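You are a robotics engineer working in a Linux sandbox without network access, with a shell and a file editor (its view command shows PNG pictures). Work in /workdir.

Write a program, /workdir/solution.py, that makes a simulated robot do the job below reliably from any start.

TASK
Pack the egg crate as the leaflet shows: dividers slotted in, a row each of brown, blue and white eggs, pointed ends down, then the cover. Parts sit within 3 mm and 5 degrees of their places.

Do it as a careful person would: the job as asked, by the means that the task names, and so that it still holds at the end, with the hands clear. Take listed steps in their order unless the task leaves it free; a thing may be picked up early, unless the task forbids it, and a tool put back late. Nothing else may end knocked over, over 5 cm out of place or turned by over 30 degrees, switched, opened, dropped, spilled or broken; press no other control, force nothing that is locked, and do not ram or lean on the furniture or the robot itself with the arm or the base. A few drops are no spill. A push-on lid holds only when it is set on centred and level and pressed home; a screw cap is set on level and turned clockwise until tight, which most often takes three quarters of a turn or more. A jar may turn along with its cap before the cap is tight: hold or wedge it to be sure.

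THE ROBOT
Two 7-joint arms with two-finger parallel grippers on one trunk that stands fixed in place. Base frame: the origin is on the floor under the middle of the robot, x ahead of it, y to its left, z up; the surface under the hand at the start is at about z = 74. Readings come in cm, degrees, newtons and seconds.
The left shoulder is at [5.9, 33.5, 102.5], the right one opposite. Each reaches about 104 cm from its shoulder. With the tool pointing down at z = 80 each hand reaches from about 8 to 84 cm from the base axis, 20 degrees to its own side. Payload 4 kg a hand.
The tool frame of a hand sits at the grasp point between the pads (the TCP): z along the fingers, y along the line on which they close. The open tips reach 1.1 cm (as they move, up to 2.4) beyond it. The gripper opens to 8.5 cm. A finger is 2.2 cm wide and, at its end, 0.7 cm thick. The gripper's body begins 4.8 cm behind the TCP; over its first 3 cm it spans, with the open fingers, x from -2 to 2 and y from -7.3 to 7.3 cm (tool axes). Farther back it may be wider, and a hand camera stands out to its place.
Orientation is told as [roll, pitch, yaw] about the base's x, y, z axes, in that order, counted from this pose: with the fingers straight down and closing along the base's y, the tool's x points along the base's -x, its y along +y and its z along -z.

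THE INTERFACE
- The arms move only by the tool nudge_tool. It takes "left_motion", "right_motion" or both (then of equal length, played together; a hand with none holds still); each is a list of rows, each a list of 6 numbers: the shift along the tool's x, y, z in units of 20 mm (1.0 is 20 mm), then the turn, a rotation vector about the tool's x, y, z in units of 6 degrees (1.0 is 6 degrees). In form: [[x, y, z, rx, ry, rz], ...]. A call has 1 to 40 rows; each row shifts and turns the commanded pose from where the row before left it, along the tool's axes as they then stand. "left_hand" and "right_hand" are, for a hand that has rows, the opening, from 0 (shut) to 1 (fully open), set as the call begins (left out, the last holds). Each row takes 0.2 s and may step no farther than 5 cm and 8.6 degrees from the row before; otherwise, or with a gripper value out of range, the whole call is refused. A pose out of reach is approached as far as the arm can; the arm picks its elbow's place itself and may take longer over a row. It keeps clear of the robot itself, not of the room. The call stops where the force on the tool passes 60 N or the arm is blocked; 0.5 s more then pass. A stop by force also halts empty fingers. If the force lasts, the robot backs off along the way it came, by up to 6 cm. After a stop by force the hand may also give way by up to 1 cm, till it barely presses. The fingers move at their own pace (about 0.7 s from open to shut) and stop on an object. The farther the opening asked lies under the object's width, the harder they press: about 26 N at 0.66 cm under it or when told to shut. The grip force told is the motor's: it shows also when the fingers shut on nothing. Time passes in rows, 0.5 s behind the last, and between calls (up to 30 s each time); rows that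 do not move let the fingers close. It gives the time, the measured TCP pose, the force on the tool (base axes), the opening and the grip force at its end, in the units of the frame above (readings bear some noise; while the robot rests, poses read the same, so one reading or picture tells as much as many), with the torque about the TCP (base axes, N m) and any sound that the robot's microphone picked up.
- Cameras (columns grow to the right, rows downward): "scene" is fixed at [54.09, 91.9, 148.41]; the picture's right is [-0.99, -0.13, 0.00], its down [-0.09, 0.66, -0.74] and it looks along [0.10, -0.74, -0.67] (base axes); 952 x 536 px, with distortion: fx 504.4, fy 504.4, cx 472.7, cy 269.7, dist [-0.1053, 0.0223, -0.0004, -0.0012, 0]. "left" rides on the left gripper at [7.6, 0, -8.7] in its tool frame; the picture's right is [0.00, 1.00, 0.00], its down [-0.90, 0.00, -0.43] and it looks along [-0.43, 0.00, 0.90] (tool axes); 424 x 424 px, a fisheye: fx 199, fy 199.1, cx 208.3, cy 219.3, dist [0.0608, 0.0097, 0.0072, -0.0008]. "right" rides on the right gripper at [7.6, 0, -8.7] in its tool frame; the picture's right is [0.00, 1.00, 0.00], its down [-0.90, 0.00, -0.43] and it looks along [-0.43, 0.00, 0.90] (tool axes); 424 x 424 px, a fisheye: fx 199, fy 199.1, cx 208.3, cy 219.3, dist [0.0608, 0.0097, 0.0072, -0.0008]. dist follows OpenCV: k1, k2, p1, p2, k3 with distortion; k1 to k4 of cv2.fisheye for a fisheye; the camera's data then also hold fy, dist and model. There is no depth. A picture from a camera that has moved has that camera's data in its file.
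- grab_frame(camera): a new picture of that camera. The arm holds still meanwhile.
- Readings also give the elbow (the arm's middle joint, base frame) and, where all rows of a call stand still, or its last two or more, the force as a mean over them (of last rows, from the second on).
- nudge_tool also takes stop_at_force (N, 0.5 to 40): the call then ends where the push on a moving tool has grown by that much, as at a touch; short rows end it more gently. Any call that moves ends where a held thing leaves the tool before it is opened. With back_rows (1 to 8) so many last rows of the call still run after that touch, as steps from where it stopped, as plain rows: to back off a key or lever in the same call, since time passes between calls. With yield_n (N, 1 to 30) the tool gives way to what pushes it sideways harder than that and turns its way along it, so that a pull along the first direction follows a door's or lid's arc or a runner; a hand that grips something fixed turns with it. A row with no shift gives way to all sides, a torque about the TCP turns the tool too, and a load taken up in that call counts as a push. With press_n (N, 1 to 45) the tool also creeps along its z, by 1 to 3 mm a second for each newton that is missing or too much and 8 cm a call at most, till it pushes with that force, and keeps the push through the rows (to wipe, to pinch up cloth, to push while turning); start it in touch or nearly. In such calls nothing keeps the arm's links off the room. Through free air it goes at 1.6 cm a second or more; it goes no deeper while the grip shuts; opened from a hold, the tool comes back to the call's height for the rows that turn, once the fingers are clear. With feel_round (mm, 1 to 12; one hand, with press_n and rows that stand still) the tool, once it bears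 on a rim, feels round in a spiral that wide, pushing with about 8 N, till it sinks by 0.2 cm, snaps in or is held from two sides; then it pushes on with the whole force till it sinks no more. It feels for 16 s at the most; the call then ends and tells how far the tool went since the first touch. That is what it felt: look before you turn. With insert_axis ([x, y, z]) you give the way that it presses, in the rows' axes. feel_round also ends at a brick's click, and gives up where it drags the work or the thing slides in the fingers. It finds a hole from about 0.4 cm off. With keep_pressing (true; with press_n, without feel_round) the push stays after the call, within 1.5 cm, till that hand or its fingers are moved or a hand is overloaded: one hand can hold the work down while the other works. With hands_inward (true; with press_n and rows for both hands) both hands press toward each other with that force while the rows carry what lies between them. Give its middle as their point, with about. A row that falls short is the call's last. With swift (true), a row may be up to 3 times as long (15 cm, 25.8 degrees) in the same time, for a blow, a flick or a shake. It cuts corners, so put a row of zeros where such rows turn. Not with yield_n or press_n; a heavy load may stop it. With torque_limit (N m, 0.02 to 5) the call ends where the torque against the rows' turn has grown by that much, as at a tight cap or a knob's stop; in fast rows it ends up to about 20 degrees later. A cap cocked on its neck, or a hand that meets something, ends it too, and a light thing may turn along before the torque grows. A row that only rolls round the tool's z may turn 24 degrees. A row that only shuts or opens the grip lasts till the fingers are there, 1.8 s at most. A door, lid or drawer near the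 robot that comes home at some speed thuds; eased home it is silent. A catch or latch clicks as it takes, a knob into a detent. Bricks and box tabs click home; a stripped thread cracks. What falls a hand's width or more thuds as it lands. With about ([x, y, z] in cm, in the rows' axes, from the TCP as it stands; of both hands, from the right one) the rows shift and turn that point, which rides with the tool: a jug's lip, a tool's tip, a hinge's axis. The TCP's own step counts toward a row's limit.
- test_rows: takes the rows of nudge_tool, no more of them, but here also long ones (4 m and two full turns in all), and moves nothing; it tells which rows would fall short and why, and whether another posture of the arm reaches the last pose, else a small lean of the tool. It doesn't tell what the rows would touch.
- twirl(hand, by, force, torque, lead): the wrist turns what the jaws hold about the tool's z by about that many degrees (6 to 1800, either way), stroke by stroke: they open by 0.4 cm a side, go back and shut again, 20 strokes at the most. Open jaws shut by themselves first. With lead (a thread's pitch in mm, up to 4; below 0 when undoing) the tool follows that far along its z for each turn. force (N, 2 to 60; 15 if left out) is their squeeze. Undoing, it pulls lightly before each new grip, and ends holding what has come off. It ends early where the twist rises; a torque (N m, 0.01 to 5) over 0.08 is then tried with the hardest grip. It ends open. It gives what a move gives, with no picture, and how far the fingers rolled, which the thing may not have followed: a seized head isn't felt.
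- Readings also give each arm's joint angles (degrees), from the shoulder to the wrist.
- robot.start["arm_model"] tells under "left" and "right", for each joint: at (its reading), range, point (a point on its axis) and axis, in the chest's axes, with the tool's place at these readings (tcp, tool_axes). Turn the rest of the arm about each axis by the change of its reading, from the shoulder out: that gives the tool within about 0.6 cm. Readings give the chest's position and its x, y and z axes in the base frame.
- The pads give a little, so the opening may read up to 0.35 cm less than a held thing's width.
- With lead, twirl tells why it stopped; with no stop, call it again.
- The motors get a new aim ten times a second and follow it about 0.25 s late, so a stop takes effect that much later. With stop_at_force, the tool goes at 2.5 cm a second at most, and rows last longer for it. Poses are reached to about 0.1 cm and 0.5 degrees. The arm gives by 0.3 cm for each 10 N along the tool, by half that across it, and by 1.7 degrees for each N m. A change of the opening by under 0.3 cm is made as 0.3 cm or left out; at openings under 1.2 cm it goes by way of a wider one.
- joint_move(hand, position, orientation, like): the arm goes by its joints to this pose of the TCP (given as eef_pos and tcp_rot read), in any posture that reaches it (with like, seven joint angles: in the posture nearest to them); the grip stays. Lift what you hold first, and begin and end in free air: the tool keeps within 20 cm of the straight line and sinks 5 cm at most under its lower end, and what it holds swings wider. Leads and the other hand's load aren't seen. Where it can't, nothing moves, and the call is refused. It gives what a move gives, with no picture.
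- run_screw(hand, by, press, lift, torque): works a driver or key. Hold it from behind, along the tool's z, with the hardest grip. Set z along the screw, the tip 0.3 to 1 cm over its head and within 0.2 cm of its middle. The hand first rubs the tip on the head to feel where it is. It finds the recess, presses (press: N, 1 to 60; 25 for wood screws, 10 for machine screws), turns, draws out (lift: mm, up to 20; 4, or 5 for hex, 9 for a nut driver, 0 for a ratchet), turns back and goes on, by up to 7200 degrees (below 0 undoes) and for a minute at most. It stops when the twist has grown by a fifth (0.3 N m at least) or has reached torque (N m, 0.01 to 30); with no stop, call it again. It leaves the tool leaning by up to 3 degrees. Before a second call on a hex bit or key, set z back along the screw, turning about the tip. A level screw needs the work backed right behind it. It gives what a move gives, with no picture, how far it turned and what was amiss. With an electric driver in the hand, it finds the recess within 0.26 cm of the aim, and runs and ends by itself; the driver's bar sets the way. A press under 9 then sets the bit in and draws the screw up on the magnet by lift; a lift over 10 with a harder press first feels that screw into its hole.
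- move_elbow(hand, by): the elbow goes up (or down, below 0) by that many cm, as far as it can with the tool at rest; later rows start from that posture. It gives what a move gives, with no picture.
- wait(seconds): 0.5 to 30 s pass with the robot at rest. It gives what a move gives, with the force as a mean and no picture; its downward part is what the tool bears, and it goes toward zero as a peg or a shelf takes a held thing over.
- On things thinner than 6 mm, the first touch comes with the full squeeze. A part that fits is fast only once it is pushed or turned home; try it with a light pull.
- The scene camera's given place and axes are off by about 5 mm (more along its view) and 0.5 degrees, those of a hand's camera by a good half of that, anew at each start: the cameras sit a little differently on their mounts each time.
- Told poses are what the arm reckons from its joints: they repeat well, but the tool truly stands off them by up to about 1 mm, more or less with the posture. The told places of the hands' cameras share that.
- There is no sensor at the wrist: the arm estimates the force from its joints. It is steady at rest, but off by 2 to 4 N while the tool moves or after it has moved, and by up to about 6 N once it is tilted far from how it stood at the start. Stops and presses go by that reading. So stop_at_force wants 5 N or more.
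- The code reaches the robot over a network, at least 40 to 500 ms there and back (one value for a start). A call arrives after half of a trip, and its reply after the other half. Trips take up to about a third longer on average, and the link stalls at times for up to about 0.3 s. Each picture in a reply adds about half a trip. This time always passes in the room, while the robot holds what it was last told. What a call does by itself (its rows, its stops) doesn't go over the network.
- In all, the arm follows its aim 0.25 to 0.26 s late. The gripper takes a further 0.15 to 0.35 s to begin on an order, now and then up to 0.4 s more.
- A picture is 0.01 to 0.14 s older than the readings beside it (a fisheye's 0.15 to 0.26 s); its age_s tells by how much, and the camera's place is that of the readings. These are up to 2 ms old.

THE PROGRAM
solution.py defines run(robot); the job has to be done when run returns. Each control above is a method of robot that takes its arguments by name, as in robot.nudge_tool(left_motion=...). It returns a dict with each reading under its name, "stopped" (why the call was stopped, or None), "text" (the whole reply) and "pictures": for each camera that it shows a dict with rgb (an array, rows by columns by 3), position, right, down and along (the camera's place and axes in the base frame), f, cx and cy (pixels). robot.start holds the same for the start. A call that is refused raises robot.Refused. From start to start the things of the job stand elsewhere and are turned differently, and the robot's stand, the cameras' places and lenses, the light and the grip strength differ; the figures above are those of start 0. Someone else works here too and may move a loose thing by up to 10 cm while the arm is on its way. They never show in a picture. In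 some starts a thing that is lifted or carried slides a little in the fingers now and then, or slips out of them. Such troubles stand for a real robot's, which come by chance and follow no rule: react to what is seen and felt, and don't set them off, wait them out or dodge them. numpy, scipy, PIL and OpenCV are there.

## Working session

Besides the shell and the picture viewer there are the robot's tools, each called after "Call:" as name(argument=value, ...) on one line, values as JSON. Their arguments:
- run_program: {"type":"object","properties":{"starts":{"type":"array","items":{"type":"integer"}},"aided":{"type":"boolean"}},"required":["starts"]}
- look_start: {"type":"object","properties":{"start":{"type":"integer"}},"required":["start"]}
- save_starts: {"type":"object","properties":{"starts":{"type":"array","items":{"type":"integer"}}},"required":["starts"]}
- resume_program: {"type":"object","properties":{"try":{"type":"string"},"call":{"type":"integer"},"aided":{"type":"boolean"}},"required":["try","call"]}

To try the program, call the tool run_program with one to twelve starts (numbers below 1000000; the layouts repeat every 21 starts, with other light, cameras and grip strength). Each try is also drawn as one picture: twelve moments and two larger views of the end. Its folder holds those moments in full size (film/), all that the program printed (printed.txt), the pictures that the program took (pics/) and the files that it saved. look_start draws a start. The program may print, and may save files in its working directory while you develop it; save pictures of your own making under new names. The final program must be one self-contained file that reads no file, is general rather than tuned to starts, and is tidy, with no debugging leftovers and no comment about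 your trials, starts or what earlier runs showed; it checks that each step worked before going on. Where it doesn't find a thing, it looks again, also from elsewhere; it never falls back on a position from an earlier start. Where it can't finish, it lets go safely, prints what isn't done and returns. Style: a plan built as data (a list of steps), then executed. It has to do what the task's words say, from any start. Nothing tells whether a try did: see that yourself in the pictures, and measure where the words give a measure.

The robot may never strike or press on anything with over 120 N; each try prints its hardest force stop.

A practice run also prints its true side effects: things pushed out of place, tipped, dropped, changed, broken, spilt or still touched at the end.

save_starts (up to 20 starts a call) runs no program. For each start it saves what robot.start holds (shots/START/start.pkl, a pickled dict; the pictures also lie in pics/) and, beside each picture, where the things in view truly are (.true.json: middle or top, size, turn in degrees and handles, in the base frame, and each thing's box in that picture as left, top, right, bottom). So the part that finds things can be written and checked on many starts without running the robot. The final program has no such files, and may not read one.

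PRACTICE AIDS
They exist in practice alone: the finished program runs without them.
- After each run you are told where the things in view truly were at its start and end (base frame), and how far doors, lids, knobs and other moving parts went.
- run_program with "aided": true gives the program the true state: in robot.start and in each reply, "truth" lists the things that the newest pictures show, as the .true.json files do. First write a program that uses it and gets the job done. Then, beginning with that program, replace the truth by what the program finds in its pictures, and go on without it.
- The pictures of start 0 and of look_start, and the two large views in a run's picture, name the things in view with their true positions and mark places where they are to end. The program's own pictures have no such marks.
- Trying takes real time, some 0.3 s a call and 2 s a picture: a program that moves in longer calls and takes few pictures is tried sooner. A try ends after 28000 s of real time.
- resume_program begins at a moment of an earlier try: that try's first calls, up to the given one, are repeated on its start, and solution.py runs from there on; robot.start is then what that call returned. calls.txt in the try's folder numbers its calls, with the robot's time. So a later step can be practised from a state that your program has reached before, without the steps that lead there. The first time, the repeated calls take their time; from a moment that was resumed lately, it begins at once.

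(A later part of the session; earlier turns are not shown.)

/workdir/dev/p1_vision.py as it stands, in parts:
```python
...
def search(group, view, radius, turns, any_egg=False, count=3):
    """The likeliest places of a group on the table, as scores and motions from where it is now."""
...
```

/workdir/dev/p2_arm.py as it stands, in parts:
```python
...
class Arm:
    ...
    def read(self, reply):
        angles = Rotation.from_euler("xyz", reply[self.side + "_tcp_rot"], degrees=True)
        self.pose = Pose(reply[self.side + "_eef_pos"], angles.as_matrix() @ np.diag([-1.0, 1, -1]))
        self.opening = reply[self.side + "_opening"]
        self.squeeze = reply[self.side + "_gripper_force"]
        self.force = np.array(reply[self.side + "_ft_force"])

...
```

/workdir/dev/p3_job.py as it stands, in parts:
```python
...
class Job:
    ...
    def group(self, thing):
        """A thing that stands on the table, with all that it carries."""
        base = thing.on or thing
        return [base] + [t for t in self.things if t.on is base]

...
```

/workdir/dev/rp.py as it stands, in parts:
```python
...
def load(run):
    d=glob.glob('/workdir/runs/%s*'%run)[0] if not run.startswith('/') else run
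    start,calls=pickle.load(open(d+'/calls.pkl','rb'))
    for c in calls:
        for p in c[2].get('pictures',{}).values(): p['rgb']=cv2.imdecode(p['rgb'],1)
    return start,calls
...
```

Call:
run_program(starts=[2,16,11,4,5,6,7,8], aided=true)

```text
start 2: the program ran to its end; ended at 778 s after 357 calls; force stops 0; side effects: none; picture: runs/013_start2/film.png
truly, at the start (base frame, cm): egg crate middle [68.5, 13.3, 75.7], turned -90.0 degrees; long divider middle [48.7, 31.8, 75.7], turned -67.0 degrees; long divider middle [51.8, 33.1, 75.7], turned -67.0 degrees; short divider middle [45.5, -9.0, 75.7], turned -93.0 degrees; short divider middle [48.9, -9.2, 75.7], turned -93.0 degrees; short divider middle [52.3, -9.4, 75.7], turned -93.0 degrees; white egg middle [70.3, -28.6, 77.4], turned -92.0 degrees; white egg middle [64.7, -9.1, 77.4], turned -92.0 degrees; white egg middle [77.0, -22.4, 77.4], turned -92.0 degrees; white egg middle [70.8, -15.8, 77.4], turned -92.0 degrees; blue egg middle [64.2, -21.9, 77.4], turned -92.0 degrees; blue egg middle [76.7, -28.8, 77.4], turned -92.0 degrees; blue egg middle [71.1, -9.4, 77.4], turned -92.0 degrees; blue egg middle [77.2, -16.0, 77.4], turned -92.0 degrees; brown egg middle [70.6, -22.2, 77.4], turned -92.0 degrees; brown egg middle [64.4, -15.5, 77.4], turned -92.0 degrees
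truly, at the end (base frame, cm): egg crate middle [68.4, 13.3, 75.7], turned -89.0 degrees; long divider middle [65.6, 13.3, 76.5], turned -89.0 degrees; long divider middle [71.3, 13.4, 76.5], turned -89.0 degrees; short divider middle [68.4, 18.9, 76.5], turned 1.0 degrees; short divider middle [68.4, 13.3, 76.5], turned 1.0 degrees; short divider middle [68.5, 7.8, 76.5], turned 1.0 degrees; white egg middle [62.9, 4.9, 77.4], turned -56.0 degrees; white egg middle [62.7, 21.7, 77.4], turned -101.0 degrees; white egg middle [62.9, 10.5, 77.4], turned -56.0 degrees; white egg middle [62.8, 16.1, 77.4], turned -101.0 degrees; blue egg middle [68.5, 10.5, 77.4], turned -56.0 degrees; blue egg middle [68.5, 4.9, 77.4], turned -78.0 degrees; blue egg middle [68.3, 21.7, 77.4], turned -101.0 degrees; blue egg middle [68.4, 16.1, 77.4], turned -101.0 degrees; brown egg middle [74.1, 10.6, 77.4], turned -83.0 degrees; brown egg middle [74.0, 16.2, 77.4], turned -78.0 degrees

start 16: the program ran to its end; ended at 691 s after 348 calls; force stops 0; side effects: none; picture: runs/013_start16/film.png
truly, at the start (base frame, cm): egg crate middle [69.5, 16.5, 75.7], turned -88.0 degrees; long divider middle [45.4, 33.2, 75.7], turned -90.0 degrees; long divider middle [48.8, 33.2, 75.7], turned -90.0 degrees; short divider middle [46.1, -2.2, 75.7], turned -96.0 degrees; short divider middle [49.5, -2.5, 75.7], turned -96.0 degrees; short divider middle [52.9, -2.9, 75.7], turned -96.0 degrees; white egg middle [68.5, -26.3, 77.4], turned -105.0 degrees; white egg middle [67.1, -6.1, 77.4], turned -105.0 degrees; white egg middle [76.3, -21.7, 77.4], turned -105.0 degrees; white egg middle [71.7, -13.9, 77.4], turned -105.0 degrees; blue egg middle [63.9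, -18.5, 77.4], turned -105.0 degrees; blue egg middle [74.7, -27.9, 77.4], turned -105.0 degrees; blue egg middle [73.3, -7.8, 77.4], turned -105.0 degrees; blue egg middle [77.9, -15.6, 77.4], turned -105.0 degrees; brown egg middle [70.1, -20.1, 77.4], turned -105.0 degrees; brown egg middle [65.5, -12.3, 77.4], turned -105.0 degrees
truly, at the end (base frame, cm): egg crate middle [69.3, 16.4, 75.7], turned -88.0 degrees; long divider middle [66.6, 16.3, 76.5], turned -88.0 degrees; long divider middle [72.2, 16.5, 76.5], turned -88.0 degrees; short divider middle [69.1, 22.0, 76.5], turned 2.0 degrees; short divider middle [69.3, 16.4, 76.5], turned 2.0 degrees; short divider middle [69.6, 10.8, 76.5], turned 2.0 degrees; white egg middle [64.0, 7.8, 77.4], turned -74.0 degrees; white egg middle [63.4, 24.6, 77.4], turned -121.0 degrees; white egg middle [63.8, 13.4, 77.4], turned -73.0 degrees; white egg middle [63.6, 19.0, 77.4], turned -74.0 degrees; blue egg middle [69.4, 13.6, 77.4], turned -76.0 degrees; blue egg middle [69.6, 8.0, 77.4], turned -77.0 degrees; blue egg middle [69.0, 24.8, 77.4], turned -99.0 degrees; blue egg middle [69.2, 19.2, 77.4], turned -99.0 degrees; brown egg middle [75.0, 13.8, 77.4], turned -87.0 degrees; brown egg middle [74.8, 19.4, 77.4], turned -99.0 degrees

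start 11: the program ran to its end; ended at 307 s after 142 calls; force stops 0; side effects: none; picture: runs/013_start11/film.png
truly, at the start (base frame, cm): egg crate middle [73.0, 12.7, 75.7], turned -86.0 degrees; long divider middle [48.2, 35.3, 75.7], turned -92.0 degrees; long divider middle [51.6, 35.2, 75.7], turned -92.0 degrees; short divider middle [48.3, 0.1, 75.7], turned -109.0 degrees; short divider middle [51.5, -1.0, 75.7], turned -109.0 degrees; short divider middle [54.7, -2.1, 75.7], turned -109.0 degrees; white egg middle [70.6, -28.6, 77.4], turned -95.0 degrees; white egg middle [66.0, -8.9, 77.4], turned -95.0 degrees; white egg middle [77.5, -22.8, 77.4], turned -95.0 degrees; white egg middle [71.8, -15.8, 77.4], turned -95.0 degrees; blue egg middle [64.8, -21.6, 77.4], turned -95.0 degrees; blue egg middle [76.9, -29.2, 77.4], turned -95.0 degrees; blue egg middle [72.4, -9.5, 77.4], turned -95.0 degrees; blue egg middle [78.1, -16.4, 77.4], turned -95.0 degrees; brown egg middle [71.2, -22.2, 77.4], turned -95.0 degrees; brown egg middle [65.4, -15.3, 77.4], turned -95.0 degrees
truly, at the end (base frame, cm): egg crate middle [73.2, 12.8, 75.7], turned -86.0 degrees; long divider middle [76.1, 13.0, 76.5], turned -86.0 degrees; long divider middle [70.4, 12.6, 76.5], turned -86.0 degrees; short divider middle [72.8, 18.3, 76.5], turned 4.0 degrees; short divider middle [73.2, 12.8, 76.5], turned 4.0 degrees; short divider middle [73.6, 7.2, 76.5], turned 4.0 degrees; white egg middle [70.6, -28.6, 77.4], turned -95.0 degrees; white egg middle [66.0, -8.9, 77.4], turned -95.0 degrees; white egg middle [77.5, -22.8, 77.4], turned -95.0 degrees; white egg middle [71.8, -15.9, 77.4], turned -95.0 degrees; blue egg middle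 [64.8, -21.6, 77.4], turned -95.0 degrees; blue egg middle [76.9, -29.2, 77.4], turned -95.0 degrees; blue egg middle [72.4, -9.5, 77.4], turned -95.0 degrees; blue egg middle [78.1, -16.4, 77.4], turned -95.0 degrees; brown egg middle [71.2, -22.2, 77.4], turned -95.0 degrees; brown egg middle [78.6, 16.0, 77.4], turned -74.0 degrees
Not done: gave up

start 4: the program ran to its end; ended at 691 s after 384 calls; force stops 0; side effects: none; picture: runs/013_start4/film.png
truly, at the start (base frame, cm): egg crate middle [72.1, 15.8, 75.7], turned -83.0 degrees; long divider middle [49.6, 29.6, 75.7], turned -87.0 degrees; long divider middle [53.0, 29.8, 75.7], turned -87.0 degrees; short divider middle [48.0, -7.6, 75.7], turned -95.0 degrees; short divider middle [51.3, -7.9, 75.7], turned -95.0 degrees; short divider middle [54.7, -8.2, 75.7], turned -95.0 degrees; white egg middle [71.8, -27.1, 77.4], turned -89.0 degrees; white egg middle [65.1, -8.0, 77.4], turned -89.0 degrees; white egg middle [78.1, -20.6, 77.4], turned -89.0 degrees; white egg middle [71.6, -14.3, 77.4], turned -89.0 degrees; blue egg middle [65.3, -20.8, 77.4], turned -89.0 degrees; blue egg middle [78.2, -27.0, 77.4], turned -89.0 degrees; blue egg middle [71.5, -7.9, 77.4], turned -89.0 degrees; blue egg middle [78.0, -14.2, 77.4], turned -89.0 degrees; brown egg middle [71.7, -20.7, 77.4], turned -89.0 degrees; brown egg middle [65.2, -14.4, 77.4], turned -89.0 degrees
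truly, at the end (base frame, cm): egg crate middle [72.3, 15.9, 75.7], turned -83.0 degrees; long divider middle [69.5, 15.6, 76.5], turned -83.0 degrees; long divider middle [75.0, 16.2, 76.5], turned -83.0 degrees; short divider middle [71.6, 21.5, 76.5], turned 7.0 degrees; short divider middle [72.3, 15.9, 76.5], turned 7.0 degrees; short divider middle [72.9, 10.3, 76.5], turned 7.0 degrees; white egg middle [67.7, 6.9, 77.4], turned -37.0 degrees; white egg middle [65.7, 23.6, 77.4], turned -95.0 degrees; white egg middle [67.0, 12.5, 77.4], turned -50.0 degrees; white egg middle [66.4, 18.0, 77.4], turned -95.0 degrees; blue egg middle [72.6, 13.1, 77.4], turned -50.0 degrees; blue egg middle [73.3, 7.6, 77.4], turned -71.0 degrees; blue egg middle [71.3, 24.3, 77.4], turned -95.0 degrees; blue egg middle [72.0, 18.7, 77.4], turned -95.0 degrees; brown egg middle [78.2, 13.8, 77.4], turned -95.0 degrees; brown egg middle [77.5, 19.3, 77.4], turned -72.0 degrees

start 5: the program ran to its end; ended at 334 s after 192 calls; force stops 0; side effects: none; picture: runs/013_start5/film.png
truly, at the start (base frame, cm): egg crate middle [70.5, 15.6, 75.7], turned -82.0 degrees; long divider middle [48.3, 40.1, 75.7], turned -72.0 degrees; long divider middle [51.6, 41.2, 75.7], turned -72.0 degrees; short divider middle [46.5, -7.5, 75.7], turned -97.0 degrees; short divider middle [49.9, -7.9, 75.7], turned -97.0 degrees; short divider middle [53.3, -8.3, 75.7], turned -97.0 degrees; white egg middle [69.3, -26.3, 77.4], turned -94.0 degrees; white egg middle [64.0, -6.7, 77.4], turned -94.0 degrees; white egg middle [76.0, -20.3, 77.4], turned -94.0 degrees; white egg middle [70.0, -13.5, 77.4], turned -94.0 degrees; blue egg middle [63.3, -19.5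, 77.4], turned -94.0 degrees; blue egg middle [75.6, -26.7, 77.4], turned -94.0 degrees; blue egg middle [70.4, -7.1, 77.4], turned -94.0 degrees; blue egg middle [76.4, -13.9, 77.4], turned -94.0 degrees; brown egg middle [69.6, -19.9, 77.4], turned -94.0 degrees; brown egg middle [63.7, -13.1, 77.4], turned -94.0 degrees
truly, at the end (base frame, cm): egg crate middle [70.5, 15.7, 75.7], turned -82.0 degrees; long divider middle [67.7, 15.3, 76.5], turned -82.0 degrees; long divider middle [73.3, 16.1, 76.5], turned -82.0 degrees; short divider middle [69.7, 21.3, 76.5], turned 8.0 degrees; short divider middle [70.5, 15.7, 76.5], turned 8.0 degrees; short divider middle [71.3, 10.2, 76.5], turned 8.0 degrees; white egg middle [69.2, -26.3, 77.4], turned -94.0 degrees; white egg middle [64.0, -6.7, 77.4], turned -94.0 degrees; white egg middle [76.0, -20.3, 77.4], turned -94.0 degrees; white egg middle [70.0, -13.5, 77.4], turned -94.0 degrees; blue egg middle [63.3, -19.5, 77.4], turned -94.0 degrees; blue egg middle [75.6, -26.7, 77.4], turned -94.0 degrees; blue egg middle [70.4, -7.1, 77.4], turned -94.0 degrees; blue egg middle [76.4, -13.9, 77.4], turned -94.0 degrees; brown egg middle [76.4, 13.8, 77.4], turned -81.0 degrees; brown egg middle [75.6, 19.3, 77.4], turned -70.0 degrees
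Not done: gave up

start 6: the program ran to its end; ended at 639 s after 366 calls; force stops 0; side effects: none; picture: runs/013_start6/film.png
truly, at the start (base frame, cm): egg crate middle [69.4, 17.1, 75.7], turned -95.0 degrees; long divider middle [50.4, 33.0, 75.7], turned -86.0 degrees; long divider middle [53.8, 33.3, 75.7], turned -86.0 degrees; short divider middle [46.8, -10.4, 75.7], turned -79.0 degrees; short divider middle [50.1, -9.8, 75.7], turned -79.0 degrees; short divider middle [53.5, -9.2, 75.7], turned -79.0 degrees; white egg middle [67.8, -22.5, 77.4], turned -91.0 degrees; white egg middle [61.7, -3.2, 77.4], turned -91.0 degrees; white egg middle [74.3, -16.2, 77.4], turned -91.0 degrees; white egg middle [68.0, -9.7, 77.4], turned -91.0 degrees; blue egg middle [61.5, -16.0, 77.4], turned -91.0 degrees; blue egg middle [74.2, -22.6, 77.4], turned -91.0 degrees; blue egg middle [68.1, -3.3, 77.4], turned -91.0 degrees; blue egg middle [74.4, -9.8, 77.4], turned -91.0 degrees; brown egg middle [67.9, -16.1, 77.4], turned -91.0 degrees; brown egg middle [61.6, -9.6, 77.4], turned -91.0 degrees
truly, at the end (base frame, cm): egg crate middle [69.2, 17.4, 75.7], turned -95.0 degrees; long divider middle [66.5, 17.6, 76.5], turned -95.0 degrees; long divider middle [72.0, 17.2, 76.5], turned -95.0 degrees; short divider middle [68.8, 11.8, 76.5], turned -5.0 degrees; short divider middle [69.3, 17.4, 76.5], turned -5.0 degrees; short divider middle [69.7, 23.0, 76.5], turned -5.0 degrees; white egg middle [63.0, 9.5, 77.4], turned -61.0 degrees; white egg middle [64.3, 26.2, 77.4], turned -106.0 degrees; white egg middle [63.4, 15.1, 77.4], turned -61.0 degrees; white egg middle [63.9, 20.6, 77.4], turned -81.0 degrees; blue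 egg middle [69.0, 14.6, 77.4], turned -61.0 degrees; blue egg middle [68.5, 9.0, 77.4], turned -83.0 degrees; blue egg middle [69.9, 25.8, 77.4], turned -106.0 degrees; blue egg middle [69.5, 20.2, 77.4], turned -106.0 degrees; brown egg middle [74.6, 14.1, 77.4], turned -96.0 degrees; brown egg middle [75.0, 19.7, 77.4], turned -83.0 degrees

start 7: the program ran to its end; ended at 96 s after 59 calls; force stops 0; side effects: none; picture: runs/013_start7/film.png
truly, at the start (base frame, cm): egg crate middle [71.7, 14.3, 75.7], turned -98.0 degrees; long divider middle [48.6, 38.2, 75.7], turned -104.0 degrees; long divider middle [51.9, 37.4, 75.7], turned -104.0 degrees; short divider middle [47.9, 5.2, 75.7], turned -82.0 degrees; short divider middle [51.3, 5.6, 75.7], turned -82.0 degrees; short divider middle [54.7, 6.1, 75.7], turned -82.0 degrees; white egg middle [68.3, -28.2, 77.4], turned -93.0 degrees; white egg middle [62.9, -8.7, 77.4], turned -93.0 degrees; white egg middle [75.0, -22.1, 77.4], turned -93.0 degrees; white egg middle [69.0, -15.4, 77.4], turned -93.0 degrees; blue egg middle [62.2, -21.5, 77.4], turned -93.0 degrees; blue egg middle [74.7, -28.5, 77.4], turned -93.0 degrees; blue egg middle [69.3, -9.0, 77.4], turned -93.0 degrees; blue egg middle [75.3, -15.7, 77.4], turned -93.0 degrees; brown egg middle [68.6, -21.8, 77.4], turned -93.0 degrees; brown egg middle [62.6, -15.1, 77.4], turned -93.0 degrees
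truly, at the end (base frame, cm): egg crate middle [71.7, 14.3, 75.7], turned -98.0 degrees; long divider middle [58.4, 32.5, 74.9], turned -102.0 degrees; long divider middle [51.8, 37.4, 75.7], turned -104.0 degrees; short divider middle [47.9, 5.2, 75.7], turned -82.0 degrees; short divider middle [51.3, 5.6, 75.7], turned -82.0 degrees; short divider middle [54.7, 6.1, 75.7], turned -82.0 degrees; white egg middle [68.3, -28.2, 77.4], turned -93.0 degrees; white egg middle [62.9, -8.7, 77.4], turned -93.0 degrees; white egg middle [75.0, -22.1, 77.4], turned -93.0 degrees; white egg middle [69.0, -15.4, 77.4], turned -93.0 degrees; blue egg middle [62.2, -21.5, 77.4], turned -93.0 degrees; blue egg middle [74.7, -28.5, 77.4], turned -93.0 degrees; blue egg middle [69.3, -9.0, 77.4], turned -93.0 degrees; blue egg middle [75.3, -15.7, 77.4], turned -93.0 degrees; brown egg middle [68.6, -21.8, 77.4], turned -93.0 degrees; brown egg middle [62.6, -15.1, 77.4], turned -93.0 degrees
Not done: it is not in its holder

start 8: the program ran to its end; ended at 669 s after 344 calls; force stops 0; side effects: none; picture: runs/013_start8/film.png
truly, at the start (base frame, cm): egg crate middle [70.9, 12.6, 75.7], turned -83.0 degrees; long divider middle [47.8, 37.0, 75.7], turned -94.0 degrees; long divider middle [51.2, 36.7, 75.7], turned -94.0 degrees; short divider middle [47.7, 0.4, 75.7], turned -99.0 degrees; short divider middle [51.0, -0.2, 75.7], turned -99.0 degrees; short divider middle [54.4, -0.7, 75.7], turned -99.0 degrees; white egg middle [69.8, -28.8, 77.4], turned -90.0 degrees; white egg middle [63.3, -9.6, 77.4], turned -90.0 degrees; white egg middle [76.2, -22.3, 77.4], turned -90.0 degrees; white egg middle [69.7, -16.0, 77.4], turned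 -90.0 degrees; blue egg middle [63.4, -22.4, 77.4], turned -90.0 degrees; blue egg middle [76.2, -28.7, 77.4], turned -90.0 degrees; blue egg middle [69.7, -9.6, 77.4], turned -90.0 degrees; blue egg middle [76.1, -15.9, 77.4], turned -90.0 degrees; brown egg middle [69.8, -22.4, 77.4], turned -90.0 degrees; brown egg middle [63.3, -16.0, 77.4], turned -90.0 degrees
truly, at the end (base frame, cm): egg crate middle [71.1, 12.6, 75.7], turned -83.0 degrees; long divider middle [73.9, 13.0, 76.5], turned -83.0 degrees; long divider middle [68.4, 12.3, 76.5], turned -83.0 degrees; short divider middle [70.5, 18.2, 76.5], turned 7.0 degrees; short divider middle [71.1, 12.6, 76.5], turned 7.0 degrees; short divider middle [71.8, 7.1, 76.5], turned 7.0 degrees; white egg middle [66.6, 3.6, 77.4], turned -38.0 degrees; white egg middle [64.5, 20.3, 77.4], turned -83.0 degrees; white egg middle [65.9, 9.2, 77.4], turned -49.0 degrees; white egg middle [65.2, 14.7, 77.4], turned -72.0 degrees; blue egg middle [71.5, 9.8, 77.4], turned -49.0 degrees; blue egg middle [72.2, 4.3, 77.4], turned -72.0 degrees; blue egg middle [70.1, 21.0, 77.4], turned -94.0 degrees; blue egg middle [70.8, 15.4, 77.4], turned -94.0 degrees; brown egg middle [77.0, 10.5, 77.4], turned -94.0 degrees; brown egg middle [76.3, 16.1, 77.4], turned -72.0 degrees
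```

```bash
cd /workdir && cat > dev/sum.py <<'E'
"""one summary per run: sum.py PREFIX"""
import sys,glob,re,pickle,numpy as np
for d in sorted(glob.glob('/workdir/runs/%s*'%sys.argv[1])):
    t=open(d+'/notes.txt').read();start,calls=pickle.load(open(d+'/calls.pkl','rb'))
    print('==',d.split('/')[-1],len(calls),'calls')
    L=t.splitlines();pic=0
    for l in L:
        m=re.search(r'\[picture (\d+)',l)
        if m: pic=int(m.group(1))
        if l.startswith('PRINT') or 'left the tool' in l or 'out of reach' in l or 'Error' in l: print('   p%d'%pic,l.strip()[:130])
        m=re.search(r'in hand \[(.*?)\]',l)
        if m and abs(np.array(m.group(1).split(),float)).max()>.4: print('   p%d'%pic,l.strip()[:110])
    print('   tilts seen',' '.join(re.findall(r'placed <.* t(\d+\.\d)>',t)[5:]))
    T=[r['truth'] for n,k,r in calls if n=='grab_frame' and 'truth' in r]
    if T: print('   true tilts',[x['tilt'] for x in T[-1]])
E
python3 dev/sum.py 013
```

```text
== 013_start11 142 calls
   p18 PRINT near long divider: it was not where it had been
   p37 PRINT brown egg 2: it leans
   p37 PRINT brown egg 2: it is out of reach
   p37 PRINT brown egg 2: it is out of reach
   p37 PRINT brown egg 2: it is out of reach
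   p37 PRINT brown egg 2: it is out of reach
   p37 PRINT brown egg 2: it is out of reach
   p37 PRINT brown egg 2: it is out of reach
   p37 PRINT brown egg 2: it is out of reach
   p37 PRINT Not done: gave up
   tilts seen 4.1
   true tilts [0, 0, 0, 0, 0, 0, 0, 0, 0, 0, 0, 0, 0, 0, 0, 1]
== 013_start16 348 calls
   tilts seen 1.1 0.7 0.9 1.1 1.7 1.5 0.2 0.5 1.0 0.1 0.6 0.9 0.0
   true tilts [0, 0, 0, 0, 0, 0, 0, 1, 1, 0, 0, 0, 0, 0, 0, 0]
== 013_start2 357 calls
   p46 in hand [ 0.01 -0.02 -0.58] [-0. -0.  0.] [0.93 0.92 0.93]
   tilts seen 0.4 0.5 0.3 1.2 0.3 1.2 0.4 0.2 0.6 0.6 1.1 1.5 0.0
   true tilts [0, 0, 0, 0, 0, 0, 0, 0, 0, 0, 0, 0, 0, 0, 0, 0]
== 013_start4 384 calls
   p14 PRINT far long divider: it has shifted in the fingers
   p49 !! call 225 t=399.7 stopped: stopped in row 5 (right hand): the held thing left the tool; the commanded pose is now the measured o
   p49 PRINT blue egg 3: it is not in the hand
   tilts seen 1.4 1.7 0.8 2.4 0.8 0.3 0.8 1.0 0.5 0.7 0.8 0.5 0.0
   true tilts [0, 0, 0, 0, 0, 0, 1, 0, 0, 0, 0, 1, 0, 0, 0, 0]
== 013_start5 192 calls
   p44 PRINT brown egg 4: it leans
   p44 PRINT brown egg 4: it is out of reach
   p44 PRINT brown egg 4: it is out of reach
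   p44 PRINT brown egg 4: it is out of reach
   p44 PRINT brown egg 4: it is out of reach
   p44 PRINT brown egg 4: it is out of reach
   p44 PRINT brown egg 4: it is out of reach
   p44 PRINT brown egg 4: it is out of reach
   p44 PRINT Not done: gave up
   tilts seen 1.8 1.4 2.2 3.8
   true tilts [0, 0, 0, 0, 0, 0, 0, 0, 0, 0, 0, 0, 0, 0, 0, 1]
== 013_start6 366 calls
   p56 PRINT blue egg 1: it leans
   tilts seen 0.7 1.5 1.2 2.0 0.3 0.5 1.0 4.0 1.2 0.3 1.3 0.2 1.0 0.0
   true tilts [0, 0, 0, 0, 0, 0, 0, 0, 0, 0, 0, 0, 0, 0, 0, 0]
== 013_start7 59 calls
   p13 !! call 37 t=65.9 stopped: stopped in row 5 (left hand): the held thing left the tool; the commanded pose is now the measured one
   p13 PRINT far long divider: it is not in the hand
   p18 !! call 51 t=86.2 stopped: stopped in row 7 (left hand): the held thing left the tool; the commanded pose is now the measured one
   p18 PRINT far long divider: it is not in the hand
   p23 PRINT far long divider: it is not in its holder
   p23 PRINT Not done: it is not in its holder
   tilts seen 
   true tilts [0, 0, 0, 0, 0, 0, 0, 0, 0, 0, 0, 0, 0, 0, 0, 0]
== 013_start8 344 calls
   tilts seen 1.1 2.2 1.8 1.1 0.9 0.9 0.9 1.4 0.3 1.1 0.4 0.6 0.0
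   true tilts [0, 0, 0, 0, 0, 0, 0, 0, 0, 0, 0, 0, 0, 0, 0, 0]
```

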